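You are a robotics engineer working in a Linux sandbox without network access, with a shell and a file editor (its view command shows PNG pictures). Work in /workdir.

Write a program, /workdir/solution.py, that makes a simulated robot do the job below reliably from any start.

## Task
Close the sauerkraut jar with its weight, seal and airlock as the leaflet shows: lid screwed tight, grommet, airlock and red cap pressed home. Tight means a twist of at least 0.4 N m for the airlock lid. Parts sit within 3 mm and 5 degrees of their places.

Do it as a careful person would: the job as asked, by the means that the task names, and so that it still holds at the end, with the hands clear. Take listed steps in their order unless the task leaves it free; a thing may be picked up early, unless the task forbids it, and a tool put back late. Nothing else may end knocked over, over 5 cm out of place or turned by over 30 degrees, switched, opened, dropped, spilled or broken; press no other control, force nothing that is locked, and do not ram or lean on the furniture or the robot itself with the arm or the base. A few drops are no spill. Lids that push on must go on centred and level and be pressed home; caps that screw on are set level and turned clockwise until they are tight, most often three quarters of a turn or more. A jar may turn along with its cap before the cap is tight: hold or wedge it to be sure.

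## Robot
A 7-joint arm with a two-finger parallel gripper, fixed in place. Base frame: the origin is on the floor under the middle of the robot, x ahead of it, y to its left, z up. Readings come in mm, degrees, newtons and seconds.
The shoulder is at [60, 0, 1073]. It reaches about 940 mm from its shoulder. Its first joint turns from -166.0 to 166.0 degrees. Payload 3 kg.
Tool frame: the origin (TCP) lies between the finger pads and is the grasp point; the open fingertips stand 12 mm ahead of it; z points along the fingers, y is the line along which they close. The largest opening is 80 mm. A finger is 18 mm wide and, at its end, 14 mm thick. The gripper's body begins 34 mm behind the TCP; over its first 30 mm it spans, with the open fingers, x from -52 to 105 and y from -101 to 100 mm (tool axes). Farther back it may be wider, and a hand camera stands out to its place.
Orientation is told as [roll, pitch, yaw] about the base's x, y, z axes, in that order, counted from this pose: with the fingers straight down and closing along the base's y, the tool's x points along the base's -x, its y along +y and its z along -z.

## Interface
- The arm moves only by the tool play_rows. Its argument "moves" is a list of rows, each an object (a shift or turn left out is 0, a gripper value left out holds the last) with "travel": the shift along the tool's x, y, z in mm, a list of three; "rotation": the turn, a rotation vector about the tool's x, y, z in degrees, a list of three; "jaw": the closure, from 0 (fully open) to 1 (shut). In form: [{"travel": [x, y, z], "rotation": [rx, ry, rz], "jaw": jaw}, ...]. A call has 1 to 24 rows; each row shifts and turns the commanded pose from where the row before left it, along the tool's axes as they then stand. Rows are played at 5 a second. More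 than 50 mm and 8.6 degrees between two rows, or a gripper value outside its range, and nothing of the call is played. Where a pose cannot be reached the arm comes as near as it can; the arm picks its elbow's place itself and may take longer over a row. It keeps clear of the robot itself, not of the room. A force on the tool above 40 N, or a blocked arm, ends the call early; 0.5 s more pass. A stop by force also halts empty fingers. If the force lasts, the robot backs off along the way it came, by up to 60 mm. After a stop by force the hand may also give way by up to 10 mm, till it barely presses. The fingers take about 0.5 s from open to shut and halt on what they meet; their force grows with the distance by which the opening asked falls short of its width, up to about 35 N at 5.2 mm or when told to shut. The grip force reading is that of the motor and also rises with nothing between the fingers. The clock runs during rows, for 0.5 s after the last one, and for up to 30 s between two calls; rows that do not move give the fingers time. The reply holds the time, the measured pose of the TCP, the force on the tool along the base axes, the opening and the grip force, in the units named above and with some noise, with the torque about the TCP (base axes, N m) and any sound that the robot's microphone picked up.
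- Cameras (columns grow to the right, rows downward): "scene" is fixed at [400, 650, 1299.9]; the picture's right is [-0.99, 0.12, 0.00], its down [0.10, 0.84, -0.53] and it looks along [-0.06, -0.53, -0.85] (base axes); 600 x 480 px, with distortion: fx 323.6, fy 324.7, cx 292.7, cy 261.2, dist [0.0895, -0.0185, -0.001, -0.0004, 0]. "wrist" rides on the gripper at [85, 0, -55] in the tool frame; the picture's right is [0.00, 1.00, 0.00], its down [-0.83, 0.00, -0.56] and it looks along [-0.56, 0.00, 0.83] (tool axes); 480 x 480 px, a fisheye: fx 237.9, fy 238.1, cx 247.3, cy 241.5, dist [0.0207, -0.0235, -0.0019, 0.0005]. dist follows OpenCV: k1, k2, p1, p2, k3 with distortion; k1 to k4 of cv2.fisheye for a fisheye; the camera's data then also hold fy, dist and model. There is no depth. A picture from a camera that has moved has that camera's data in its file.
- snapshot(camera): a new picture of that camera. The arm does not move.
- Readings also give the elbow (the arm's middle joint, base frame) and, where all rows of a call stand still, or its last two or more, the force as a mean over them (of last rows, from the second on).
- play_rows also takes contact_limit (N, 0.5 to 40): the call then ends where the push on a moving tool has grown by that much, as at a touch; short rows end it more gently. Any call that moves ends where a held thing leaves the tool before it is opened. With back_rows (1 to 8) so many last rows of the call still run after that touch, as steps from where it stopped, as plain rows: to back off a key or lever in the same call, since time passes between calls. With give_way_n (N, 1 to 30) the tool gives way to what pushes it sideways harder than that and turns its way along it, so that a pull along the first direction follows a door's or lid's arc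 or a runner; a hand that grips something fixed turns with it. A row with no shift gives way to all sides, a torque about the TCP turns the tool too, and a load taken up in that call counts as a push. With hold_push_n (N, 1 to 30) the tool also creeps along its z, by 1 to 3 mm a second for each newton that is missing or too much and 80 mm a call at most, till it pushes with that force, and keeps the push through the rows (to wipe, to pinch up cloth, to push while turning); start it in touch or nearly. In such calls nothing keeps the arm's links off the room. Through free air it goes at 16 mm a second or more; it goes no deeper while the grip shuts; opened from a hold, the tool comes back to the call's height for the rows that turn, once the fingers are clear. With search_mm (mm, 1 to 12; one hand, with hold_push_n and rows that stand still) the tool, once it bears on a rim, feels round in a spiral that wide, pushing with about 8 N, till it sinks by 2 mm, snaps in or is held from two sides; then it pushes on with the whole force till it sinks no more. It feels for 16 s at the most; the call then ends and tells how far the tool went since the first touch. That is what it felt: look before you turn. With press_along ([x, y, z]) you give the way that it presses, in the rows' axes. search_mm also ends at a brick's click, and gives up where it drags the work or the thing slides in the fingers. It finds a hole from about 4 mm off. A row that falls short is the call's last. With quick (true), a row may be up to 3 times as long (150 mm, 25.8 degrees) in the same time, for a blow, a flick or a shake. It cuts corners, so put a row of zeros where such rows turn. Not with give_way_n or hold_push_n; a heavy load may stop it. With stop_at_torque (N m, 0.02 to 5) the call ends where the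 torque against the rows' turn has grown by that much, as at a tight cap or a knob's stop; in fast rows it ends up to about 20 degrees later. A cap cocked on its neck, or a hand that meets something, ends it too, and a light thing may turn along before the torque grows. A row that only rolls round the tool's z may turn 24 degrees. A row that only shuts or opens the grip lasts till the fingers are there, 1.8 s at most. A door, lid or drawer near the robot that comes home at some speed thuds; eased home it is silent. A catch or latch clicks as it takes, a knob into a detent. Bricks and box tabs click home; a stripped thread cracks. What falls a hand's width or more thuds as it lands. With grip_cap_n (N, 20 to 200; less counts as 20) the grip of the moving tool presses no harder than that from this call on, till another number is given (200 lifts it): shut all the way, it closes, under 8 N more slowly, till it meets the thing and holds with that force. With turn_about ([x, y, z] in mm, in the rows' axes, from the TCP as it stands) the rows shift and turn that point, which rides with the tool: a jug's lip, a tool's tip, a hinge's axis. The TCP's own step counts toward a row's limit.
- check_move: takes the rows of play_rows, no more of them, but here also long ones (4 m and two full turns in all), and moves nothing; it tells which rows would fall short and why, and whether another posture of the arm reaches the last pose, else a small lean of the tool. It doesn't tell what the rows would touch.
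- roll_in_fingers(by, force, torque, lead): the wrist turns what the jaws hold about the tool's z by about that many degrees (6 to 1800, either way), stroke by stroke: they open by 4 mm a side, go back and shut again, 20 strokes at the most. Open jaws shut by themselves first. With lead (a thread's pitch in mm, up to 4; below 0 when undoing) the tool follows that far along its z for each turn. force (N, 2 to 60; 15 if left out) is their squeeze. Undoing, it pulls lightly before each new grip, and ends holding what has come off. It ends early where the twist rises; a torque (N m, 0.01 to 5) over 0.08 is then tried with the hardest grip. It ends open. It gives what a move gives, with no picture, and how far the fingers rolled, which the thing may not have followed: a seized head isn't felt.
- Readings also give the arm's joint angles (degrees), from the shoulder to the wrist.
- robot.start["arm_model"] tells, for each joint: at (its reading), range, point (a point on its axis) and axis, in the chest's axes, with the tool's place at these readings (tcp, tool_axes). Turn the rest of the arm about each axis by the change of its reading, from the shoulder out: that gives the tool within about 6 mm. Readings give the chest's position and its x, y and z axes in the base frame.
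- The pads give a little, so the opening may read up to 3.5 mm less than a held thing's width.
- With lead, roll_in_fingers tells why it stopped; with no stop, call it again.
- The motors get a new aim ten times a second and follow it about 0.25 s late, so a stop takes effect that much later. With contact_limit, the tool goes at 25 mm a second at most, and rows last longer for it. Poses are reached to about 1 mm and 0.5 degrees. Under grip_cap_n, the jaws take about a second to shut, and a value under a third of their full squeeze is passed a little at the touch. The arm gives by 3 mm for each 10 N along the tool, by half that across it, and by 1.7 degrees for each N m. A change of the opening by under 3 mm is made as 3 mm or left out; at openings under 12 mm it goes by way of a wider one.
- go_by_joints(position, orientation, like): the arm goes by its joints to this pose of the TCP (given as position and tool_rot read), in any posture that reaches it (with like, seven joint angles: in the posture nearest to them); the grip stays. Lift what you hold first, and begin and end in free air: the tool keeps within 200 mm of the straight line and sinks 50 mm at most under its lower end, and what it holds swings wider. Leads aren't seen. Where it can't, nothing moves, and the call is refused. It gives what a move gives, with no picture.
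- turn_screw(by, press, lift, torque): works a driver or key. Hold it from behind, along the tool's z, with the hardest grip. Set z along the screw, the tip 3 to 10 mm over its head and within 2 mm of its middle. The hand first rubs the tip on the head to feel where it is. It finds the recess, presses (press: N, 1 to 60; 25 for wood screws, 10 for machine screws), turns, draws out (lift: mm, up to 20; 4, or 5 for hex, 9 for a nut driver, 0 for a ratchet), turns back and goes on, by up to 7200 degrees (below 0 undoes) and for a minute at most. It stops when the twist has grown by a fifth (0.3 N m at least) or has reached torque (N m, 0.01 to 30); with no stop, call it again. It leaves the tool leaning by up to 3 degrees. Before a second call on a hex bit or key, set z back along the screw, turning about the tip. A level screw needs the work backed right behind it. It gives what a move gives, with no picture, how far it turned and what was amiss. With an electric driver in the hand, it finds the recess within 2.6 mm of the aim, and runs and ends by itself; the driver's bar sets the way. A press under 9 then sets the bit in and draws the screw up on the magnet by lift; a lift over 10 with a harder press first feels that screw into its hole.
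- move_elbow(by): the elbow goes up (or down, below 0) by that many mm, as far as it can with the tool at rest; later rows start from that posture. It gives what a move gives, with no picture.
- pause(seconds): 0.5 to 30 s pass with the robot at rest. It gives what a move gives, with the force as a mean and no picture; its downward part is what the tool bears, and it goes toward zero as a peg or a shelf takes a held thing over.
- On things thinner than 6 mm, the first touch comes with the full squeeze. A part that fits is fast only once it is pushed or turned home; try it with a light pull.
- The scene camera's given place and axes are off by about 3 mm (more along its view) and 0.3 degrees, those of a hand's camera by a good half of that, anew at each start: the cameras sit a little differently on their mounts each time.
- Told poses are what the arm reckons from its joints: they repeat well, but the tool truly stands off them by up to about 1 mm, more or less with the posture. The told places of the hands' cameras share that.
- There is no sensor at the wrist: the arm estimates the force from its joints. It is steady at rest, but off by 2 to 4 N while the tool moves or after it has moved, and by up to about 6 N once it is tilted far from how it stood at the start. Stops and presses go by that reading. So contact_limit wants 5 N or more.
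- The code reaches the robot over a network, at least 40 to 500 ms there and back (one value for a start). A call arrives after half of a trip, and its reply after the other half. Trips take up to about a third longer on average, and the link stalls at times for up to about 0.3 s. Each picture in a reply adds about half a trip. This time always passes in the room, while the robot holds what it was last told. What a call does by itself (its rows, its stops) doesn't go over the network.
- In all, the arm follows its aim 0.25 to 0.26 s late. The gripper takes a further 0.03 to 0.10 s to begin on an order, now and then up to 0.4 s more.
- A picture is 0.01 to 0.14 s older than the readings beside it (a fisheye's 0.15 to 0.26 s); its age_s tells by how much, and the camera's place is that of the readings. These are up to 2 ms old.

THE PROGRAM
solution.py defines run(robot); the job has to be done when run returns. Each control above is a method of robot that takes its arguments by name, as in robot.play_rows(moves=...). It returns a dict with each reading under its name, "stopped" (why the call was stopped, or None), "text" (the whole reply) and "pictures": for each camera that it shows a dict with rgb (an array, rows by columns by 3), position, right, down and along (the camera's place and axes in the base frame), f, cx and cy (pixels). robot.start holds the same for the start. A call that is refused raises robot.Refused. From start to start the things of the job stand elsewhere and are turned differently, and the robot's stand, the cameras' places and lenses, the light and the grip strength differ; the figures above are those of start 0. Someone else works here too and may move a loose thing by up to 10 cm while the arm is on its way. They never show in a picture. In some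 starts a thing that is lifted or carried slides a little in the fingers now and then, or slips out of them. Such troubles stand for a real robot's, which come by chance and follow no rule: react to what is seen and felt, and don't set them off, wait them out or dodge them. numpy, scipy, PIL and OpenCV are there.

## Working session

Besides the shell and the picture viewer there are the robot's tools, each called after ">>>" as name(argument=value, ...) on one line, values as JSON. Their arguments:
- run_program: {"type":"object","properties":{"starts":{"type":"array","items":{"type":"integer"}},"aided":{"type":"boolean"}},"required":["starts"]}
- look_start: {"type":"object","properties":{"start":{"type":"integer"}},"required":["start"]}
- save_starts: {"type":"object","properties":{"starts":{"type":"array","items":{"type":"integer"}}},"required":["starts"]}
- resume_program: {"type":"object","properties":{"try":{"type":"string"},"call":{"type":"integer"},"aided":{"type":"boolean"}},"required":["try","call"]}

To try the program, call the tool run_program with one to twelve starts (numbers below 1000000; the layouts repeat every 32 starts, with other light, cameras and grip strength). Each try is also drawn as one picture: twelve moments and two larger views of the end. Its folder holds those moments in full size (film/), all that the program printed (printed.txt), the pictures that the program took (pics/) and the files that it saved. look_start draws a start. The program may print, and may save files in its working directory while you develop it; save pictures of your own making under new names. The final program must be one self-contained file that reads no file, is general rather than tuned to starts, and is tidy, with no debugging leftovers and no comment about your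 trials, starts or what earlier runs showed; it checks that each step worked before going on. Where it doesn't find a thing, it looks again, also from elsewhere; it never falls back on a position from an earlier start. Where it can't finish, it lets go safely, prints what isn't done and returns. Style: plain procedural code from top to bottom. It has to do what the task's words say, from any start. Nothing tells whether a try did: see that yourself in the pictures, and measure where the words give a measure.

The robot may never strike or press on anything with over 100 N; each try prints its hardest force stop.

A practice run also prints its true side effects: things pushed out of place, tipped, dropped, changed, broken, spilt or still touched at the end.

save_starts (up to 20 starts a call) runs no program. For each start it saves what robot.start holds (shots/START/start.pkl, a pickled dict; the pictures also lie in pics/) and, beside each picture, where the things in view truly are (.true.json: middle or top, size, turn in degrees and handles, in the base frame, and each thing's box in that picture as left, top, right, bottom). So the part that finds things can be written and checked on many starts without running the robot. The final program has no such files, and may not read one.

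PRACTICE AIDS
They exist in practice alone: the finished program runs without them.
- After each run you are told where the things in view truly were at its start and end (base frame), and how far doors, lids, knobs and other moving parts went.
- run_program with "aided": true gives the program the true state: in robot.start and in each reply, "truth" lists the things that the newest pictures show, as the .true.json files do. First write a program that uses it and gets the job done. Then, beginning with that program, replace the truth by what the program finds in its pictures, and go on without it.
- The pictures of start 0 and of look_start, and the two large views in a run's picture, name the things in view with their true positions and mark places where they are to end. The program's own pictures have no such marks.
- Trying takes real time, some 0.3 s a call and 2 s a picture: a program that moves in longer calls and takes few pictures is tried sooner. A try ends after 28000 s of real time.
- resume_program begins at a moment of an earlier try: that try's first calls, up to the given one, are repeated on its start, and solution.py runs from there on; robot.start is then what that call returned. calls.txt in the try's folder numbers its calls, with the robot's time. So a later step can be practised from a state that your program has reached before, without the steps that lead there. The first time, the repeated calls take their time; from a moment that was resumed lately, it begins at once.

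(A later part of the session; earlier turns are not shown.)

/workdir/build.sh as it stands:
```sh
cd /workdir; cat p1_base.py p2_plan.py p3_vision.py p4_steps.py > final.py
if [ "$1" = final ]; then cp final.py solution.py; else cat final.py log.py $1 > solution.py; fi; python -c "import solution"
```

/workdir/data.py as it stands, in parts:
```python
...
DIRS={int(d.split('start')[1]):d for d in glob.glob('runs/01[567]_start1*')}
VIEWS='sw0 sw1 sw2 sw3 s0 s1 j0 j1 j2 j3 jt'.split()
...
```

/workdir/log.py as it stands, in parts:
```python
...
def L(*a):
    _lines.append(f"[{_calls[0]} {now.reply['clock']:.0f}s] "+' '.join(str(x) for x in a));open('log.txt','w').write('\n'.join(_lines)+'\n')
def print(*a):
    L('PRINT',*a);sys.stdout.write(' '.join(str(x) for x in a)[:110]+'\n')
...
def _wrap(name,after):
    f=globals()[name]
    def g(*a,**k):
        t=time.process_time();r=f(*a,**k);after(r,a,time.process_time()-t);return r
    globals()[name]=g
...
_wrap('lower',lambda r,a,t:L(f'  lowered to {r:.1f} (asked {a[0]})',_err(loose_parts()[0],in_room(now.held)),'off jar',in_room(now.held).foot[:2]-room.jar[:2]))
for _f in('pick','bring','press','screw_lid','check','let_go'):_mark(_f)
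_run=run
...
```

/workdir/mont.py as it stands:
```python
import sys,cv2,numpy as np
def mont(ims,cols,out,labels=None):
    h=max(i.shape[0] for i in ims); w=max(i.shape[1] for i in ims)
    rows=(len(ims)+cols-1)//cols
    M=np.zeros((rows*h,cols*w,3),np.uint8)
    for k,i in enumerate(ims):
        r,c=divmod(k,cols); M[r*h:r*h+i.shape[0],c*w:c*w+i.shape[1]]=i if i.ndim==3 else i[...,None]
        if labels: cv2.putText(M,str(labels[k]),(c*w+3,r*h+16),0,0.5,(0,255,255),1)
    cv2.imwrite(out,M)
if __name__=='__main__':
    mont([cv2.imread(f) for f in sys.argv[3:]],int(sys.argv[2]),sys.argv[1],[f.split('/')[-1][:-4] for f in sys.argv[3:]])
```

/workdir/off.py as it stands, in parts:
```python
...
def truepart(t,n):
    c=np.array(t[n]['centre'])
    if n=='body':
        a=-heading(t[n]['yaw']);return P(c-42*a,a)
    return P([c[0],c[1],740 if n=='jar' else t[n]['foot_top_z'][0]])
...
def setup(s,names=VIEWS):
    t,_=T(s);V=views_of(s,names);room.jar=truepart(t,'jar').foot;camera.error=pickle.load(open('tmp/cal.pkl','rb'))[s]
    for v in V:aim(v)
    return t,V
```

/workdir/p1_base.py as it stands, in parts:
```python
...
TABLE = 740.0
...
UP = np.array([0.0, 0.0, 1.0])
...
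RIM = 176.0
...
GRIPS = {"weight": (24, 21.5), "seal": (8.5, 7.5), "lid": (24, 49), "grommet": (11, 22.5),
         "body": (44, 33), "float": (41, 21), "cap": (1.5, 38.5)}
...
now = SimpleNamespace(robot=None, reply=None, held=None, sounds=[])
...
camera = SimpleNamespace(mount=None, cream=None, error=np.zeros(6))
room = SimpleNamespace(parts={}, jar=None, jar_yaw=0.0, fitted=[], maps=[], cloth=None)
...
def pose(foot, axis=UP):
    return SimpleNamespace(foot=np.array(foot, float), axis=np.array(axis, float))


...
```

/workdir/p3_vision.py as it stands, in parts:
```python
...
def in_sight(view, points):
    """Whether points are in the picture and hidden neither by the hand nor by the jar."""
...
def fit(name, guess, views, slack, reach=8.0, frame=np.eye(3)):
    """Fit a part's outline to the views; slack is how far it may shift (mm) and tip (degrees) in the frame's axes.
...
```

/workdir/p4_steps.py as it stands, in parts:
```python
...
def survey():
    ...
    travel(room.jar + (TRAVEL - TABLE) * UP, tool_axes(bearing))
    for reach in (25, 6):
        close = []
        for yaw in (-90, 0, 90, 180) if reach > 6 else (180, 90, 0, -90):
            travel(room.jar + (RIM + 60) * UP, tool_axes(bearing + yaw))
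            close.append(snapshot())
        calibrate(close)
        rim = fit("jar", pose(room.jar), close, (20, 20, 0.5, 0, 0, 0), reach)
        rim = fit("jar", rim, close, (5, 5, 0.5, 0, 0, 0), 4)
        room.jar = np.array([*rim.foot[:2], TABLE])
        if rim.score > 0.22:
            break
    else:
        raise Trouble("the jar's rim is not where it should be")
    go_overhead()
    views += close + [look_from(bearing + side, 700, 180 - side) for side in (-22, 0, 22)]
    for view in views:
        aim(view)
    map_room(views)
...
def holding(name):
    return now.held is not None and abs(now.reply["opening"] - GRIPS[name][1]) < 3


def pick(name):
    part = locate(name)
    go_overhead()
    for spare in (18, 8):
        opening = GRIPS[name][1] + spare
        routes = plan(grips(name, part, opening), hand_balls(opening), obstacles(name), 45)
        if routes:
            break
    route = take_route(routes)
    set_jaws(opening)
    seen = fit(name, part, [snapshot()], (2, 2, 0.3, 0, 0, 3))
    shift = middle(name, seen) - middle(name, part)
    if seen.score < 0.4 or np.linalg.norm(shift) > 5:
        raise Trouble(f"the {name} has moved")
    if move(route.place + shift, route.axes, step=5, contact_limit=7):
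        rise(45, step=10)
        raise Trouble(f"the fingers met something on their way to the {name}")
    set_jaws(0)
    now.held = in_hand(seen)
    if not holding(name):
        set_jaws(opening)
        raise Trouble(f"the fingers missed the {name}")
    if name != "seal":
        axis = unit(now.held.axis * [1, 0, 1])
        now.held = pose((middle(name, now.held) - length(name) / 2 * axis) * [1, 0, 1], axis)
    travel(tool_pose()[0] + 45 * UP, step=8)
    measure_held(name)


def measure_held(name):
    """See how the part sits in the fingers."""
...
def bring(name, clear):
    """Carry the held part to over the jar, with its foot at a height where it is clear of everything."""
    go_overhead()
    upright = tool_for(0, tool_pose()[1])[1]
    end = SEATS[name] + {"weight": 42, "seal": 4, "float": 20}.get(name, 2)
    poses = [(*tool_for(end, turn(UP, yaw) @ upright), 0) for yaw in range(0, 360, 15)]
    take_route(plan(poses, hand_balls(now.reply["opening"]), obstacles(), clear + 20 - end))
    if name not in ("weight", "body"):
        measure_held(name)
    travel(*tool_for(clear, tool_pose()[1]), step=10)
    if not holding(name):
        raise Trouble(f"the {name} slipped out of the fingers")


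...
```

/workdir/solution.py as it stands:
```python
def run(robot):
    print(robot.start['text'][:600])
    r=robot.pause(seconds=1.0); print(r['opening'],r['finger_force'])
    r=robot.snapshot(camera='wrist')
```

View /workdir/tmp/a.png

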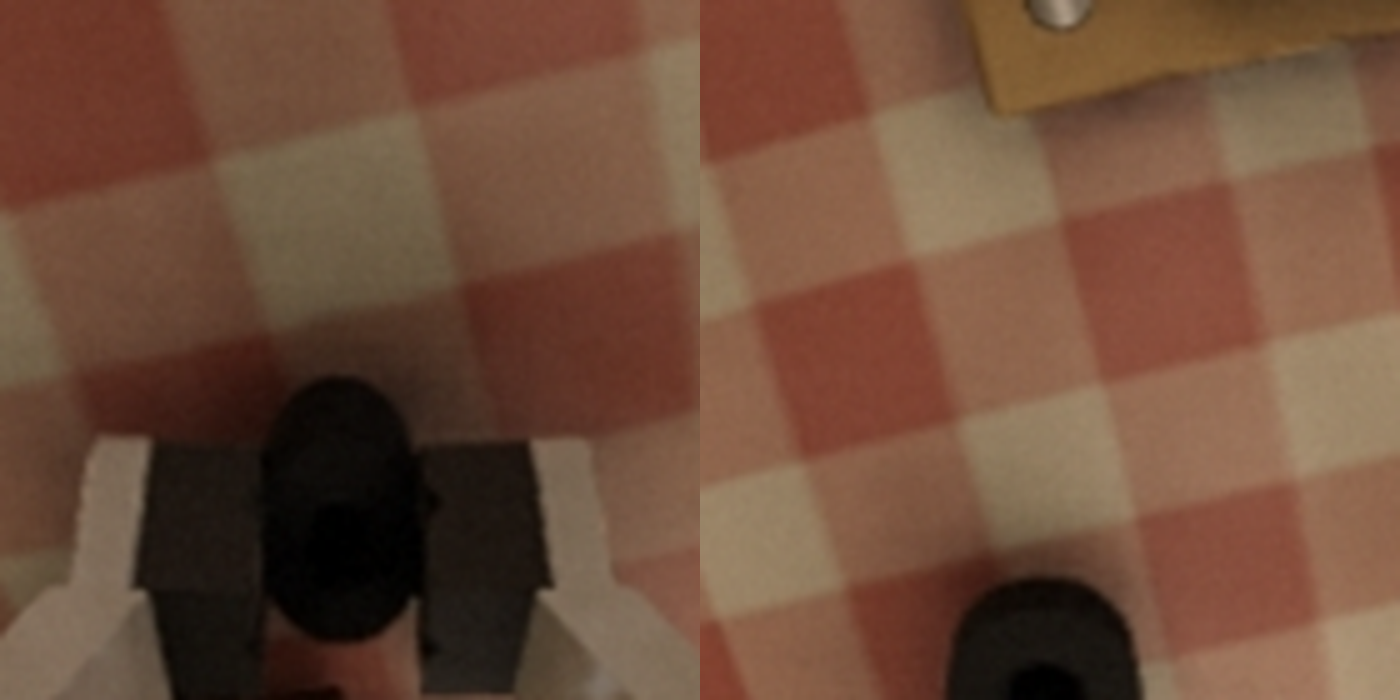

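```bash
cd /workdir && ls runs | head -30; grep -n "grommet" -r runs/*/solution.py | grep -v "^runs/01[5-9]" | grep -iv "SHAPES\|colours" | cut -c1-230 | head -40; cat lib0.py | head -80
```

```text
002_start1
004_start0
005_start26
006_start26
007_start26
008_start26
008_start58
009_start26
010_start26
011_start26
012_start26
013_start26
014_start26
015_start100
015_start101
015_start102
015_start103
015_start104
015_start105
015_start106
015_start107
015_start108
015_start109
015_start110
015_start111
016_start112
016_start113
016_start114
016_start115
016_start116
runs/007_start26/solution.py:1:"""Close the sauerkraut jar: weight, seal, lid, grommet, airlock body, float, cap.
runs/007_start26/solution.py:301: 'grommet':[(7,0,10),(12,10,19)],'body':[(4.5,0,22),(17,22,84)],'float':[(11,0,50)],'cap':[(20,0,13)]}
runs/007_start26/solution.py:313:GRIP={'weight':(30,21),'seal':(20.5,8),'lid':(34,49),'grommet':(23,24),'float':(51,22),'cap':(13.5,40)}
runs/007_start26/solution.py:338:    for n,c in dict(weight=(440,160),seal=(754,223),lid=(549,-131),grommet=(731,-46),float=(658,210),cap=(627,373)).items():
runs/008_start26/solution.py:1:"""Close the sauerkraut jar: weight, seal, lid, grommet, airlock body, float, cap.
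runs/008_start26/solution.py:301: 'grommet':[(7,0,10),(12,10,19)],'body':[(4.5,0,22),(17,22,84)],'float':[(11,0,50)],'cap':[(20,0,13)]}
runs/008_start26/solution.py:313:GRIP={'weight':(36,21),'seal':(20.5,8),'lid':(34,49),'grommet':(23,24),'float':(51,22),'cap':(13.5,40)}
runs/008_start26/solution.py:338:    for n,c in dict(weight=(440,160),seal=(754,223),lid=(549,-131),grommet=(731,-46),float=(658,210),cap=(627,373)).items():
runs/008_start58/solution.py:1:"""Close the sauerkraut jar: weight, seal, lid, grommet, airlock body, float, cap.
runs/008_start58/solution.py:301: 'grommet':[(7,0,10),(12,10,19)],'body':[(4.5,0,22),(17,22,84)],'float':[(11,0,50)],'cap':[(20,0,13)]}
runs/008_start58/solution.py:313:GRIP={'weight':(36,21),'seal':(20.5,8),'lid':(34,49),'grommet':(23,24),'float':(51,22),'cap':(13.5,40)}
runs/008_start58/solution.py:338:    for n,c in dict(weight=(440,160),seal=(754,223),lid=(549,-131),grommet=(731,-46),float=(658,210),cap=(627,373)).items():
runs/009_start26/solution.py:1:"""Close the sauerkraut jar: weight, seal, lid, grommet, airlock body, float, cap.
runs/009_start26/solution.py:301: 'grommet':[(7,0,10),(12,10,19)],'body':[(4.5,0,22),(17,22,84)],'float':[(11,0,50)],'cap':[(20,0,13)]}
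runs/009_start26/solution.py:313:GRIP={'weight':(36,21),'seal':(20.5,8),'lid':(34,49),'grommet':(23,24),'float':(51,22),'cap':(13.5,40)}
runs/009_start26/solution.py:338:    for n,c in dict(weight=(440,160),seal=(754,223),lid=(549,-131),grommet=(731,-46),float=(658,210),cap=(627,373)).items():
runs/010_start26/solution.py:1:"""Close the sauerkraut jar: weight, seal, lid, grommet, airlock body, float, cap.
runs/010_start26/solution.py:301: 'grommet':[(7,0,10),(12,10,19)],'body':[(4.5,0,22),(17,22,84)],'float':[(11,0,50)],'cap':[(20,0,13)]}
runs/010_start26/solution.py:313:GRIP={'weight':(36,21),'seal':(20.5,8),'lid':(34,49),'grommet':(23,24),'float':(51,22),'cap':(13.5,40)}
runs/010_start26/solution.py:338:    for n,c in dict(weight=(440,160),seal=(754,223),lid=(549,-131),grommet=(731,-46),float=(658,210),cap=(627,373)).items():
runs/011_start26/solution.py:1:"""Close the sauerkraut jar: weight, seal, lid, grommet, airlock body, float, cap.
runs/011_start26/solution.py:301: 'grommet':[(7,0,10),(12,10,19)],'body':[(4.5,0,22),(17,22,84)],'float':[(11,0,50)],'cap':[(20,0,13)]}
runs/011_start26/solution.py:314:GRIP={'weight':(36,21),'seal':(20.5,8),'lid':(34,49),'grommet':(23,24),'float':(51,22),'cap':(13.5,40)}
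runs/011_start26/solution.py:339:    for n,c in dict(weight=(440,160),seal=(754,223),lid=(549,-131),grommet=(731,-46),float=(658,210),cap=(627,373)).items():
runs/011_start26/solution.py:353:    held=dpick('grommet');r=dbring('grommet',held,J+204*UP,10)
runs/011_start26/solution.py:354:    rise(-15,step=1.5,contact_limit=6);tell('touch','grommet')
runs/011_start26/solution.py:356:        rise(-2);tell('push','grommet')
runs/011_start26/solution.py:358:    snap('grommet_in');set_jaws(45);tell('rel');rise(40);snap('grommet_on');tell('up','grommet')
runs/011_start26/solution.py:359:    set_jaws(0);p,R=tool_pose();move(J+235*UP,tool_axes(azimuth(-R[:,0])));rise(-20,step=2,contact_limit=6);tell('touch','grommet')
runs/011_start26/solution.py:361:        rise(-2);tell('push','grommet')
runs/011_start26/solution.py:363:    rise(40);set_jaws(60);snap('grommet_on2');tell('up','grommet')
runs/012_start26/solution.py:1:"""Close the sauerkraut jar: weight, seal, lid, grommet, airlock body, float, cap.
runs/012_start26/solution.py:301: 'grommet':[(7,0,10),(12,10,19)],'body':[(4.5,0,22),(17,22,84)],'float':[(11,0,50)],'cap':[(20,0,13)]}
runs/012_start26/solution.py:314:GRIP={'weight':(36,21),'seal':(20.5,8),'lid':(34,49),'grommet':(23,24),'float':(51,22),'cap':(13.5,40)}
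runs/012_start26/solution.py:339:    for n,c in dict(weight=(440,160),seal=(754,223),lid=(549,-131),grommet=(731,-46),float=(658,210),cap=(627,373)).items():
runs/012_start26/solution.py:355:    for n in('weight','seal','lid','grommet'):del room.parts[n]
runs/012_start26/solution.py:356:    room.stack=solids_of('lid',J+162.5*UP,UP)+solids_of('grommet',J+191.5*UP,UP)
runs/013_start26/solution.py:1:"""Close the sauerkraut jar: weight, seal, lid, grommet, airlock body, float, cap.
runs/013_start26/solution.py:301: 'grommet':[(7,0,10),(12,10,19)],'body':[(4.5,0,22),(17,22,84)],'float':[(11,0,50)],'cap':[(20,0,13)]}
runs/013_start26/solution.py:314:GRIP={'weight':(36,21),'seal':(20.5,8),'lid':(34,49),'grommet':(23,24),'float':(51,22),'cap':(13.5,40)}
import numpy as np, cv2, pickle
from scipy.spatial.transform import Rotation as Rot
R0=np.diag([-1.,1.,-1.])
def rot_of(r): return Rot.from_euler('xyz',r,degrees=True).as_matrix()@R0
def rpy_of(R): return Rot.from_matrix(R@R0).as_euler('xyz',degrees=True)
def pose(r): return np.array(r['position'],float),rot_of(r['tool_rot'])
def rows_to(p0,Ra,p1,Rb,step=45,turn=8,jaw=None):
    rv=Rot.from_matrix(Ra.T@Rb).as_rotvec(degrees=True)
    n=int(max(1,np.ceil(np.linalg.norm(p1-p0)/step),np.ceil(np.linalg.norm(rv)/turn)))
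    rows=[];R=Ra
    for i in range(n):
        row={'travel':(R.T@(p1-p0)/n).tolist(),'rotation':(rv/n).tolist()}
        if jaw is not None: row['jaw']=jaw
        rows.append(row);R=R@Rot.from_rotvec(rv/n,degrees=True).as_matrix()
    return rows
class S: pass
def init(robot):
    S.robot=robot;S.r=robot.start;S.log=[]
def move(p,R=None,jaw=None,step=45,turn=8,**kw):
    p0,Ra=pose(S.r)
    if R is None:R=Ra
    p=np.array(p,float)
    rows=rows_to(p0,Ra,p,R,step,turn,jaw)
    for i in range(0,len(rows),24):
        S.r=S.robot.play_rows(moves=rows[i:i+24],**kw)
        if S.r['stopped']:print('STOP',S.r['stopped']);break
    q,Q=pose(S.r)
    print('move',p.round(1),'err',(q-p).round(1),Rot.from_matrix(Q@R.T).as_rotvec(degrees=True).round(1),'F',S.r['ft_force'],'T',S.r['torque'],'open',S.r['opening'],'J',S.r['joint angles'],list(S.r.get('pictures',{})))
    return S.r
def snap(name,cam='wrist'):
    r=S.robot.snapshot(camera=cam)
    pickle.dump(r,open(name+'.pkl','wb'))
    return r
CAM=np.array([85.,0,-55])
def tool_for(yaw,tilt):
    return Rot.from_euler('z',yaw,degrees=True).as_matrix()@rot_of([0,-tilt,0])
def side(name,c,yaw,dist,h,tilt=40):
    R=tool_for(yaw,tilt)
    cam=np.array([c[0]-dist*np.cos(np.radians(yaw)),c[1]-dist*np.sin(np.radians(yaw)),h])
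    p=cam-R@CAM
    q,_=pose(S.r)
    move([q[0],q[1],1050]);move([p[0],p[1],1050],R);move(p,R);snap(name)
```

```bash
cd /workdir && sed -n 312,366p runs/011_start26/solution.py | cut -c1-220; cat runs/011_start26/printed.txt | cut -c1-200 | head -60
```

```text
    extra={k:v for k,v in r.items() if not k.startswith("stopped") and k not in('stopped','text','truth','pictures','clock','position','tool_rot','ft_force','torque','opening','finger_force','joint angles','elbow','chest
    print(tag,r['clock'],r['position'],'F',r['ft_force'],'T',r['torque'],'open',r['opening'],r['finger_force'],t,extra or '')
GRIP={'weight':(36,21),'seal':(20.5,8),'lid':(34,49),'grommet':(23,24),'float':(51,22),'cap':(13.5,40)}
def dpick(name):
    part=room.parts[name];h,w=GRIP[name];poses=[];op=min(80,w+24)
    for lean in(0,15,-15,30,-30):
        for yaw in range(0,360,15):
            R=tool_axes(yaw,lean);tip=12*np.cos(np.radians(lean))+9*abs(np.sin(np.radians(lean)))
            p=part.foot+(h-12+tip)*UP
            if name=='seal':p=p+37*R[:,1]
            poses.append((p,R,abs(lean)))
    go_overhead();t=time.time();routes=plan(poses,hand_balls(op),obstacles(name)+room.stack,50)
    r=take_route(routes);print('plan',name,round(time.time()-t,1),len(routes),r.cost,r.gap,r.posture,r.joints,now.reply['joint angles'],now.reply['tool_rot'])
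    set_jaws(op);snap(name+'_hover');move(r.place,r.axes,step=15);tell('down',name);set_jaws(0);tell('shut',name)
    p,R=tool_pose();held=(R.T@(part.foot-p),R.T@part.axis);del room.parts[name]
    rise(40,step=10);snap(name+'_held');tell('lift',name)
    return held
def dbring(name,held,foot,hover=15):
    base=least_turn(held[1],UP)@np.eye(3) if False else None
    _,R=tool_pose();R=least_turn(R@held[1],UP)@R
    poses=[(foot-turn(UP,y)@R@held[0],turn(UP,y)@R,0) for y in range(0,360,15)]
    go_overhead();routes=plan(poses,hand_balls(now.reply['opening']),obstacles()+room.stack,hover)
    r=take_route(routes);print('bring',name,len(routes),r.cost,r.gap,r.posture,now.reply['tool_rot']);snap(name+'_over');tell('over',name)
    return r
def setup26(robot):
    now.robot,now.reply=robot,robot.start;learn_arm(robot.start)
    room.jar=np.array([595.,50,740])
    for n,c in dict(weight=(440,160),seal=(754,223),lid=(549,-131),grommet=(731,-46),float=(658,210),cap=(627,373)).items():
        room.parts[n]=SimpleNamespace(foot=np.array([*c,740.]),axis=UP)
    a=-heading(63);room.parts['body']=SimpleNamespace(foot=np.array([704,-206,757.])-42*a,axis=a)
_act=act
def act(call,**a):
    r=_act(call,**a)
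    if r['stopped']:print('   STOP',call,r['clock'],r['position'],r['opening'],r['stopped'][:150])
    for l in r['text'].split('\n'):
        if 'sound' in l or 'hear' in l or 'microph' in l: print('   SOUND',l)
    return r
def run(robot):
    setup26(robot);J=room.jar
    for n in('weight','seal','lid'):del room.parts[n]
    room.stack=solids_of('lid',J+162.5*UP,UP)
    held=dpick('grommet');r=dbring('grommet',held,J+204*UP,10)
    rise(-15,step=1.5,contact_limit=6);tell('touch','grommet')
    for k in range(8):
        rise(-2);tell('push','grommet')
        if now.reply['ft_force'][2]>28:break
    snap('grommet_in');set_jaws(45);tell('rel');rise(40);snap('grommet_on');tell('up','grommet')
    set_jaws(0);p,R=tool_pose();move(J+235*UP,tool_axes(azimuth(-R[:,0])));rise(-20,step=2,contact_limit=6);tell('touch','grommet')
    for k in range(8):
        rise(-2);tell('push','grommet')
        if now.reply['ft_force'][2]>30:break
    rise(40);set_jaws(60);snap('grommet_on2');tell('up','grommet')
plan grommet 3.3 166 17.528202273989724 33.861133984891765 None [ 1.6 50.1 -9.8 89.2 28.6 50.1 49.7] [1.7, 44.5, -10.1, 91.3, 26.4, 53.4, 51.6] [-0.1, 14.8, -75.0]
down 130.0 [731.1, -46.5, 763.5] F [-0.2, -0.9, -0.2] T [0.05, 0.01, 0.25] open 47.6 0.1 [([731.0, -46.0, 749.0], 0, -78.0)] 
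shut 130.9 [730.9, -46.6, 763.6] F [-0.4, -0.9, -0.3] T [0.05, -0.02, 0.23] open 12.9 45.2 [([731.0, -46.0, 750.0], 0, -75.0)] 
lift 132.3 [730.7, -46.3, 803.7] F [1.3, 0.5, -1.5] T [-0.11, 0.38, 0.12] open 12.9 44.7 [([731.0, -46.0, 790.0], 0, -75.0)] 
bring grommet 124 1.1417563435431657 55.18604255344326 None [0.3, 15.2, -60.1]
over 138.6 [596.2, 48.4, 978.5] F [0.1, 0.9, -0.2] T [-0.17, 0.03, 0.15] open 15.6 46.9 [([596.0, 49.0, 964.0], 2, -60.0)] 
touch 141.3 [595.9, 48.2, 963.1] F [0.4, 1.3, 0.9] T [-0.18, 0.06, 0.27] open 22.2 44.6 [([596.0, 48.0, 949.0], 2, -60.0)] 
push 142.1 [596.1, 48.3, 962.9] F [-0.3, 1.5, 3.6] T [-0.19, 0.07, 0.26] open 22.2 45.4 [([596.0, 49.0, 949.0], 2, -60.0)] 
push 142.9 [596.1, 48.4, 962.7] F [-1.4, 2.0, 7.6] T [-0.2, 0.08, 0.26] open 22.2 45.2 [([596.0, 49.0, 949.0], 2, -60.0)] 
push 143.7 [596.2, 48.9, 962.7] F [-3.2, 2.3, 12.0] T [-0.2, 0.08, 0.26] open 22.2 44.7 [([596.0, 49.0, 948.0], 2, -60.0)] 
push 144.5 [595.9, 49.2, 962.3] F [-4.6, 2.3, 15.7] T [-0.19, 0.11, 0.25] open 22.2 44.6 [([596.0, 49.0, 948.0], 2, -60.0)] 
push 145.3 [595.3, 49.7, 961.7] F [-5.8, 2.5, 18.0] T [-0.2, 0.1, 0.26] open 22.2 44.8 [([596.0, 50.0, 947.0], 2, -60.0)] 
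   SOUND heard: snap
push 146.0 [595.2, 49.5, 954.9] F [-3.6, 3.5, 10.4] T [0.02, 0.4, 0.22] open 22.2 44.9 [([595.0, 50.0, 941.0], 0, -60.0)] {'heard': 'snap'}
push 146.8 [595.3, 49.4, 954.9] F [-4.8, 3.9, 14.1] T [0.03, 0.39, 0.23] open 22.2 44.8 [([595.0, 50.0, 941.0], 0, -60.0)] 
push 147.6 [595.3, 49.4, 954.8] F [-6.3, 4.0, 18.4] T [0.0, 0.43, 0.21] open 22.2 45.0 [([595.0, 50.0, 941.0], 0, -60.0)] 
rel 149.1 [596.0, 49.6, 954.3] F [1.0, 1.6, 1.3] T [-0.14, 0.23, 0.23] open 45.2 0.0 [] 
up 149.9 [595.9, 49.6, 988.4] F [-1.0, 0.0, -0.8] T [-0.02, -0.06, 0.08] open 45.2 0.0 [([595.0, 50.0, 941.0], 0, -60.0)] 
   STOP play_rows 154.2 [595.2, 49.6, 962.4] 0.0 stopped in row 8: the force on the tool changed by as much as was asked; the commanded pose now lies on the row's line, as far along as the tool got
touch S 154.2 [595.2, 49.6, 962.4] F [0.1, 0.6, 1.5] T [-0.17, 0.05, 0.15] open 0.0 33.9 [([595.0, 50.0, 941.0], 0, -60.0)] 
push 155.0 [595.2, 49.6, 962.4] F [-0.9, 0.5, 5.4] T [-0.19, 0.09, 0.16] open 0.0 33.6 [([595.0, 50.0, 941.0], 0, -60.0)] 
push 155.8 [595.3, 49.5, 962.4] F [-2.8, 0.2, 10.0] T [-0.21, 0.13, 0.16] open 0.0 33.8 [([595.0, 50.0, 941.0], 0, -60.0)] 
push 156.6 [595.3, 49.4, 962.4] F [-3.5, 0.2, 13.2] T [-0.18, 0.2, 0.19] open 0.0 33.2 [([595.0, 50.0, 941.0], 0, -60.0)] 
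push 157.4 [595.4, 49.3, 962.4] F [-5.4, -1.9, 18.1] T [-0.27, 0.21, 0.16] open 0.0 33.9 [([595.0, 50.0, 941.0], 0, -60.0)] 
push 158.2 [595.5, 49.2, 962.4] F [-6.3, -2.1, 21.1] T [-0.26, 0.24, 0.19] open 0.0 33.3 [([595.0, 50.0, 941.0], 0, -61.0)] 
push 158.9 [595.6, 49.2, 962.4] F [-8.2, -2.0, 26.4] T [-0.28, 0.33, 0.21] open 0.0 33.7 [([595.0, 50.0, 941.0], 0, -61.0)] 
push 159.7 [595.6, 49.1, 962.4] F [-9.4, -2.2, 30.0] T [-0.26, 0.35, 0.19] open 0.0 33.6 [([595.0, 50.0, 941.0], 0, -61.0)] 
push 160.5 [595.6, 49.1, 962.4] F [-7.6, -2.5, 32.7] T [-0.27, 0.36, 0.18] open 0.0 34.2 [([595.0, 50.0, 941.0], 0, -61.0)] 
up 162.5 [595.1, 50.2, 986.4] F [1.1, 1.5, 0.4] T [-0.16, 0.15, 0.1] open 60.1 0.0 [([595.0, 50.0, 941.0], 0, -61.0)] 
```

```bash
cd /workdir && cat data.py | head -30; cat > t20.py <<'E'
from off import *
out=[]
for s in sorted(DIRS):
    t,V=setup(s);close=[V[VIEWS.index(k)] for k in('j0','j1','j2','j3')]
    rim=fit('jar',pose(room.jar),close,(5,5,4,0,0,0),4);rim=fit('jar',rim,close,(5,5,4,0,0,0),3)
    e=rim.foot[2]-TABLE
    zs=[]
    for n in('seal','lid','cap','float'):
        p=truepart(t,n);vs=[v for v in V if in_sight(v,p.foot+15*UP)];vs=sorted(vs,key=lambda v:np.linalg.norm(v.eye-p.foot))[:4]
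        zs.append(fit(n,p,vs,(4,4,4,0,0,0),4).foot[2]-p.foot[2])
    print(s,'rim dz %.2f score %.2f swell %.2f'%(e,rim.score,rim.swell),np.array(zs),camera.error);out.append([e,*zs])
o=np.array(out);print(o.mean(0),o.std(0))
E
OMP_NUM_THREADS=1 python t20.py
```

```text
import glob,pickle,numpy as np,cv2
from cam import *
DIRS={int(d.split('start')[1]):d for d in glob.glob('runs/01[567]_start1*')}
VIEWS='sw0 sw1 sw2 sw3 s0 s1 j0 j1 j2 j3 jt'.split()
def shot(s,v): return pickle.load(open(f'{DIRS[s]}/{v}.pkl','rb'))
def pic(s,v): return shot(s,v)['pictures']['wrist']
def T(s): return pickle.load(open(f'{DIRS[s]}/T.pkl','rb'))
100 rim dz -0.08 score 0.36 swell 0.28 [ 0.17 -0.83 -1.15 -0.14] [ 0.25  0.06 -0.49 -0.11 -0.05  0.06]
101 rim dz -0.02 score 0.35 swell 0.32 [ 0.14  0.15 -1.29 -0.5 ] [ 3.38 -2.35 -1.09  0.09 -0.13 -0.19]
102 rim dz 0.23 score 0.33 swell 0.30 [ 1.84  1.48 -1.34 -1.51] [ 0.63 -0.19 -1.24 -0.08  0.16  0.04]
103 rim dz 0.44 score 0.36 swell 0.38 [-0.72  0.6  -2.07  0.77] [ 1.54  1.31 -0.12 -0.17 -0.12 -0.08]
104 rim dz -0.39 score 0.34 swell 0.22 [-1.31 -0.06 -2.05  0.69] [-1.3   0.34 -0.27 -0.    0.02 -0.04]
105 rim dz -0.77 score 0.37 swell 0.29 [-1.57 -0.69 -1.28  0.03] [ 0.63 -1.67 -0.6  -0.21 -0.13  0.01]
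106 rim dz -1.32 score 0.31 swell 0.14 [-0.16 -2.68 -2.62 -1.31] [ 0.68 -0.03 -0.89 -0.11 -0.07 -0.08]
107 rim dz -0.98 score 0.33 swell 0.16 [-0.12 -1.27 -1.11  0.03] [ 1.01 -1.42  0.22 -0.05 -0.03  0.  ]
108 rim dz -1.45 score 0.36 swell 0.22 [-2.18 -1.45 -0.12  0.24] [ 2.33  0.2  -0.2  -0.    0.15  0.06]
109 rim dz -1.88 score 0.36 swell 0.27 [ 0.2  -1.59 -2.93  0.2 ] [-0.28  0.87 -0.32 -0.05  0.08 -0.02]
110 rim dz -1.86 score 0.34 swell 0.19 [ 1.24 -2.02 -1.14  0.14] [-0.64 -0.61 -0.14 -0.09  0.03  0.04]
111 rim dz 0.74 score 0.35 swell 0.32 [ 0.99 -0.17 -1.9   1.91] [-0.06  0.5   0.85  0.11  0.01  0.01]
112 rim dz 1.69 score 0.30 swell 0.22 [ 0.7   1.54 -2.4   0.77] [ 0.2   1.4   0.41 -0.08  0.02  0.  ]
113 rim dz 2.23 score 0.31 swell 0.26 [ 1.69  1.69 -1.3   0.31] [ 1.57  1.98  0.94 -0.1   0.06  0.03]
114 rim dz 1.01 score 0.34 swell 0.26 [-0.12  1.41 -1.89  1.75] [ 1.34  1.24  0.89 -0.17  0.18  0.11]
115 rim dz 1.32 score 0.35 swell 0.36 [1.19 0.35 0.15 1.43] [-0.14 -0.17 -0.14 -0.17  0.08 -0.03]
116 rim dz -2.32 score 0.33 swell 0.10 [-0.57 -1.58 -2.67 -0.88] [-0.97 -0.57 -0.31 -0.02 -0.16 -0.1 ]
117 rim dz 2.49 score 0.33 swell 0.35 [ 0.59  1.42 -0.56  1.34] [ 0.25  0.65  0.58 -0.13 -0.02  0.02]
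118 rim dz -2.18 score 0.33 swell 0.14 [-0.35 -1.86 -3.08  0.55] [ 1.03  0.62 -0.05 -0.16 -0.02 -0.09]
119 rim dz -0.59 score 0.35 swell 0.28 [-0.71 -0.3  -3.18 -0.53] [ 0.41  0.78  0.69  0.02  0.03 -0.01]
120 rim dz -1.54 score 0.35 swell 0.29 [-0.4  -0.93 -1.45 -1.37] [-1.09 -2.06 -0.22 -0.15 -0.01 -0.02]
121 rim dz -1.42 score 0.38 swell 0.34 [-1.25 -1.99 -2.06  0.31] [ 1.17 -1.46 -1.93 -0.01  0.01  0.03]
122 rim dz -0.11 score 0.34 swell 0.29 [ 1.9   0.24 -0.54  3.31] [ 0.47 -1.24 -0.72  0.07 -0.06  0.02]
123 rim dz -2.26 score 0.33 swell 0.15 [-5.71 -1.65 -2.63  0.18] [ 1.1  -0.89  0.4  -0.11  0.17  0.16]
124 rim dz 0.68 score 0.35 swell 0.37 [ 0.82  0.01 -0.75  1.77] [ 1.68 -0.42  1.07 -0.14 -0.   -0.05]
125 rim dz -1.94 score 0.37 swell 0.06 [-0.66 -2.13 -2.64  0.32] [ 0.85 -1.69 -0.06 -0.24 -0.04 -0.07]
126 rim dz -1.40 score 0.34 swell 0.34 [-0.03 -2.41 -2.33  0.09] [ 1.04  1.56  1.57 -0.06 -0.01 -0.03]
127 rim dz -1.17 score 0.34 swell 0.13 [-0.82 -1.79 -3.83 -0.44] [ 1.04 -1.43 -0.45 -0.14 -0.06 -0.02]
128 rim dz 0.05 score 0.35 swell 0.32 [-0.38 -1.29 -0.32  1.61] [ 1.01  1.44  0.2  -0.05  0.25  0.17]
129 rim dz -2.49 score 0.34 swell 0.16 [-2.35 -2.37 -0.42 -1.23] [-0.18 -1.09 -0.12 -0.16  0.06  0.08]
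130 rim dz -0.88 score 0.39 swell 0.32 [-1.31 -1.16 -0.97  0.58] [ 0.66  0.37  0.51 -0.02  0.04 -0.01]
131 rim dz 0.78 score 0.30 swell 0.24 [ 0.57 -0.16 -0.33  0.3 ] [-0.89  0.34 -0.59 -0.07  0.01  0.06]
[-0.48 -0.27 -0.67 -1.63  0.34] [1.34 1.44 1.28 1.   1.05]
```

```bash
cd /workdir && python - <<'E'
import re
s=open('p4_steps.py').read()
s=s.replace('''        rim = fit("jar", rim, close, (5, 5, 0.5, 0, 0, 0), 4)
        room.jar = np.array([*rim.foot[:2], TABLE])
''','''        rim = fit("jar", rim, close, (5, 5, 4, 0, 0, 0), 4)
        room.jar = np.array([*rim.foot[:2], TABLE])
        # The cloth's pattern leaves the scale open; the jar's height settles it.
        camera.error[:3] += (RIM / (RIM + rim.foot[2] - TABLE) - 1) * (close[0].eye - room.jar) @ close[0].axes
''')
s=s.replace('''    return now.held is not None and abs(now.reply["opening"] - GRIPS[name][1]) < 3
''','''    squash = 13 if name == "grommet" else 4
    return now.held is not None and -squash < now.reply["opening"] - GRIPS[name][1] < 3
''')
s=s.replace('''    if name not in ("weight", "body"):
        measure_held(name)
''','''    measure_held(name)
''')
open('p4_steps.py','w').write(s)
s=open('log.py').read()
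s=s.replace("for _f in('pick'","_wrap('set_jaws',lambda r,a,t:a[0]==0 and L('  shut',r,now.reply['finger_force']))\nfor _f in('pick'")
open('log.py','w').write(s)
E
sh build.sh
```

```text
(no output)
```

>>> run_program(starts=[122,116,103,105,107,109], aided=true)

```text
start 122: the program ran to its end; ended at 593 s after 408 calls; force stops 0; side effects: kj lock is still touched; picture: runs/021_start122/film.png
truly, at the start (base frame, mm): glass pickling weight middle [440.0, 160.0, 758.0], turned 167.0 degrees; jar seal middle [754.0, 223.0, 746.0], turned 80.0 degrees; airlock float middle [658.0, 210.0, 765.0], turned 80.0 degrees; airlock lid middle [549.0, -131.0, 758.0], turned 157.0 degrees; rubber grommet middle [731.0, -46.0, 749.0], turned -78.0 degrees; airlock body middle [704.0, -206.0, 757.0], turned 63.0 degrees; airlock cap middle [627.0, 373.0, 746.0], turned 11.0 degrees; sauerkraut jar middle [595.0, 50.0, 832.0], turned -90.0 degrees
truly, at the end (base frame, mm): glass pickling weight middle [594.0, 50.0, 884.0], turned 162.0 degrees; airlock float middle [658.0, 210.0, 765.0], turned 80.0 degrees; airlock lid middle [595.0, 50.0, 921.0], turned 2.0 degrees; rubber grommet middle [595.0, 50.0, 941.0], turned -70.0 degrees; airlock body middle [595.0, 50.0, 1129.0], turned -57.0 degrees; airlock cap middle [627.0, 373.0, 746.0], turned 11.0 degrees; sauerkraut jar middle [595.0, 50.0, 832.0], turned -94.0 degrees; drying block middle [795.0, -110.0, 752.0], turned -90.0 degrees
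lid: the lid has moved
body: the body did not snap in
body: the body did not snap in
body: the body did not snap in
body: the body did not snap in
Not done: body, float, cap

start 116: the program ran to its end; ended at 779 s after 535 calls; force stops 0; side effects: kj cap is still touched; picture: runs/021_start116/film.png
truly, at the start (base frame, mm): glass pickling weight middle [588.0, 478.0, 758.0], turned -117.0 degrees; jar seal middle [649.0, 355.0, 746.0], turned 44.0 degrees; airlock float middle [492.0, 372.0, 765.0], turned 58.0 degrees; airlock lid middle [591.0, -43.0, 758.0], turned 130.0 degrees; rubber grommet middle [739.0, 77.0, 749.0], turned -50.0 degrees; airlock body middle [784.0, 243.0, 757.0], turned 41.0 degrees; airlock cap middle [804.0, 335.0, 746.0], turned 67.0 degrees; sauerkraut jar middle [595.0, 150.0, 832.0], turned -90.0 degrees
truly, at the end (base frame, mm): glass pickling weight middle [594.0, 151.0, 884.0], turned -151.0 degrees; airlock lid middle [595.0, 150.0, 921.0], turned -42.0 degrees; rubber grommet middle [594.0, 150.0, 1017.0], turned -37.0 degrees; airlock body middle [594.0, 150.0, 1051.0], turned 83.0 degrees; airlock cap middle [594.0, 150.0, 1090.0], turned 46.0 degrees; sauerkraut jar middle [595.0, 150.0, 832.0], turned -94.0 degrees; drying block middle [795.0, -10.0, 752.0], turned -90.0 degrees
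body: the body is nowhere to be seen
cap: the cap did not snap in
cap: the cap did not snap in
cap: the cap did not snap in
cap: the cap did not snap in
Not done: cap

start 103: the program ran to its end; ended at 357 s after 208 calls; force stops 0; side effects: none; picture: runs/021_start103/film.png
truly, at the start (base frame, mm): glass pickling weight middle [488.0, 362.0, 758.0], turned -52.0 degrees; jar seal middle [725.0, 331.0, 746.0], turned -151.0 degrees; airlock float middle [556.0, 469.0, 765.0], turned 106.0 degrees; airlock lid middle [602.0, -20.0, 758.0], turned -36.0 degrees; rubber grommet middle [840.0, 68.0, 749.0], turned -86.0 degrees; airlock body middle [746.0, 223.0, 757.0], turned -94.0 degrees; airlock cap middle [617.0, 361.0, 746.0], turned -1.0 degrees
truly, at the end (base frame, mm): glass pickling weight middle [594.0, 200.0, 884.0], turned -74.0 degrees; airlock float middle [556.0, 469.0, 765.0], turned 106.0 degrees; airlock lid middle [595.0, 200.0, 921.0], turned 153.0 degrees; rubber grommet middle [840.0, 68.0, 749.0], turned -86.0 degrees; airlock body middle [746.0, 223.0, 757.0], turned -94.0 degrees; airlock cap middle [617.0, 361.0, 746.0], turned -1.0 degrees; sauerkraut jar middle [595.0, 200.0, 832.0], turned -95.0 degrees; drying block middle [790.0, 61.0, 752.0], turned -110.0 degrees
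grommet: the arm fell short
grommet: the arm fell short
grommet: the arm fell short
grommet: the arm fell short
Not done: grommet, body, float, cap

start 105: the program ran to its end; ended at 658 s after 407 calls; force stops 0; side effects: none; picture: runs/021_start105/film.png
truly, at the start (base frame, mm): glass pickling weight middle [637.0, 149.0, 758.0], turned 85.0 degrees; jar seal middle [749.0, 252.0, 746.0], turned -46.0 degrees; airlock float middle [759.0, 42.0, 765.0], turned 7.0 degrees; airlock lid middle [596.0, -163.0, 758.0], turned -128.0 degrees; rubber grommet middle [780.0, -129.0, 749.0], turned -19.0 degrees; airlock body middle [723.0, -234.0, 757.0], turned 34.0 degrees; airlock cap middle [448.0, 323.0, 746.0], turned 40.0 degrees; sauerkraut jar middle [645.0, 0.0, 832.0], turned -90.0 degrees
truly, at the end (base frame, mm): glass pickling weight middle [646.0, 0.0, 884.0], turned 82.0 degrees; airlock float middle [759.0, 42.0, 765.0], turned 7.0 degrees; airlock lid middle [645.0, 0.0, 921.0], turned 57.0 degrees; rubber grommet middle [645.0, 0.0, 941.0], turned 6.0 degrees; airlock body middle [723.0, -234.0, 757.0], turned 34.0 degrees; airlock cap middle [448.0, 323.0, 746.0], turned 40.0 degrees; drying block middle [845.0, -160.0, 752.0], turned -90.0 degrees; sauerkraut jar middle [645.0, 0.0, 832.0], turned -94.0 degrees
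body: the body has moved
body: the arm fell short
body: the body has moved
body: the body has moved
Not done: body, float, cap

start 107: the program ran to its end; ended at 724 s after 436 calls; force stops 0; side effects: none; picture: runs/021_start107/film.png
truly, at the start (base frame, mm): glass pickling weight middle [471.0, 450.0, 758.0], turned 31.0 degrees; jar seal middle [737.0, 443.0, 746.0], turned 40.0 degrees; airlock float middle [631.0, 510.0, 765.0], turned -11.0 degrees; airlock lid middle [632.0, 36.0, 758.0], turned 179.0 degrees; rubber grommet middle [819.0, 49.0, 749.0], turned 68.0 degrees; airlock body middle [654.0, 157.0, 757.0], turned 41.0 degrees; airlock cap middle [564.0, 448.0, 746.0], turned -150.0 degrees; sauerkraut jar middle [595.0, 300.0, 832.0], turned -90.0 degrees
truly, at the end (base frame, mm): glass pickling weight middle [597.0, 299.0, 884.0], turned 13.0 degrees; airlock float middle [631.0, 510.0, 765.0], turned -11.0 degrees; airlock lid middle [595.0, 300.0, 921.0], turned 25.0 degrees; rubber grommet middle [595.0, 300.0, 941.0], turned 97.0 degrees; airlock body middle [654.0, 157.0, 757.0], turned 41.0 degrees; airlock cap middle [564.0, 448.0, 746.0], turned -150.0 degrees; sauerkraut jar middle [595.0, 300.0, 832.0], turned -95.0 degrees; drying block middle [795.0, 140.0, 752.0], turned -90.0 degrees
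weight: the weight has moved
body: the arm fell short
body: the arm fell short
body: the arm fell short
body: the body has moved
Not done: body, float, cap

start 109: the program ran to its end; ended at 537 s after 340 calls; force stops 0; side effects: none; picture: runs/021_start109/film.png
truly, at the start (base frame, mm): glass pickling weight middle [592.0, 241.0, 758.0], turned 88.0 degrees; jar seal middle [768.0, 60.0, 746.0], turned 131.0 degrees; airlock float middle [390.0, 134.0, 765.0], turned 67.0 degrees; airlock lid middle [665.0, -94.0, 758.0], turned 83.0 degrees; rubber grommet middle [768.0, 191.0, 749.0], turned -164.0 degrees; airlock body middle [698.0, -221.0, 757.0], turned -26.0 degrees; airlock cap middle [684.0, 283.0, 746.0], turned -114.0 degrees; sauerkraut jar middle [595.0, 50.0, 832.0], turned -90.0 degrees
truly, at the end (base frame, mm): glass pickling weight middle [594.0, 50.0, 884.0], turned 67.0 degrees; airlock float middle [390.0, 134.0, 765.0], turned 67.0 degrees; airlock lid middle [595.0, 50.0, 921.0], turned -72.0 degrees; rubber grommet middle [595.0, 50.0, 941.0], turned -165.0 degrees; airlock body middle [677.0, -201.0, 757.0], turned 60.0 degrees; airlock cap middle [684.0, 283.0, 746.0], turned -114.0 degrees; sauerkraut jar middle [595.0, 50.0, 832.0], turned -95.0 degrees
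body: the body has moved
body: the body slipped out of the fingers
body: stopped in row 1: the held thing left the tool; the commanded pose is now the measured one
body: the arm fell short
Not done: body, float, cap
```

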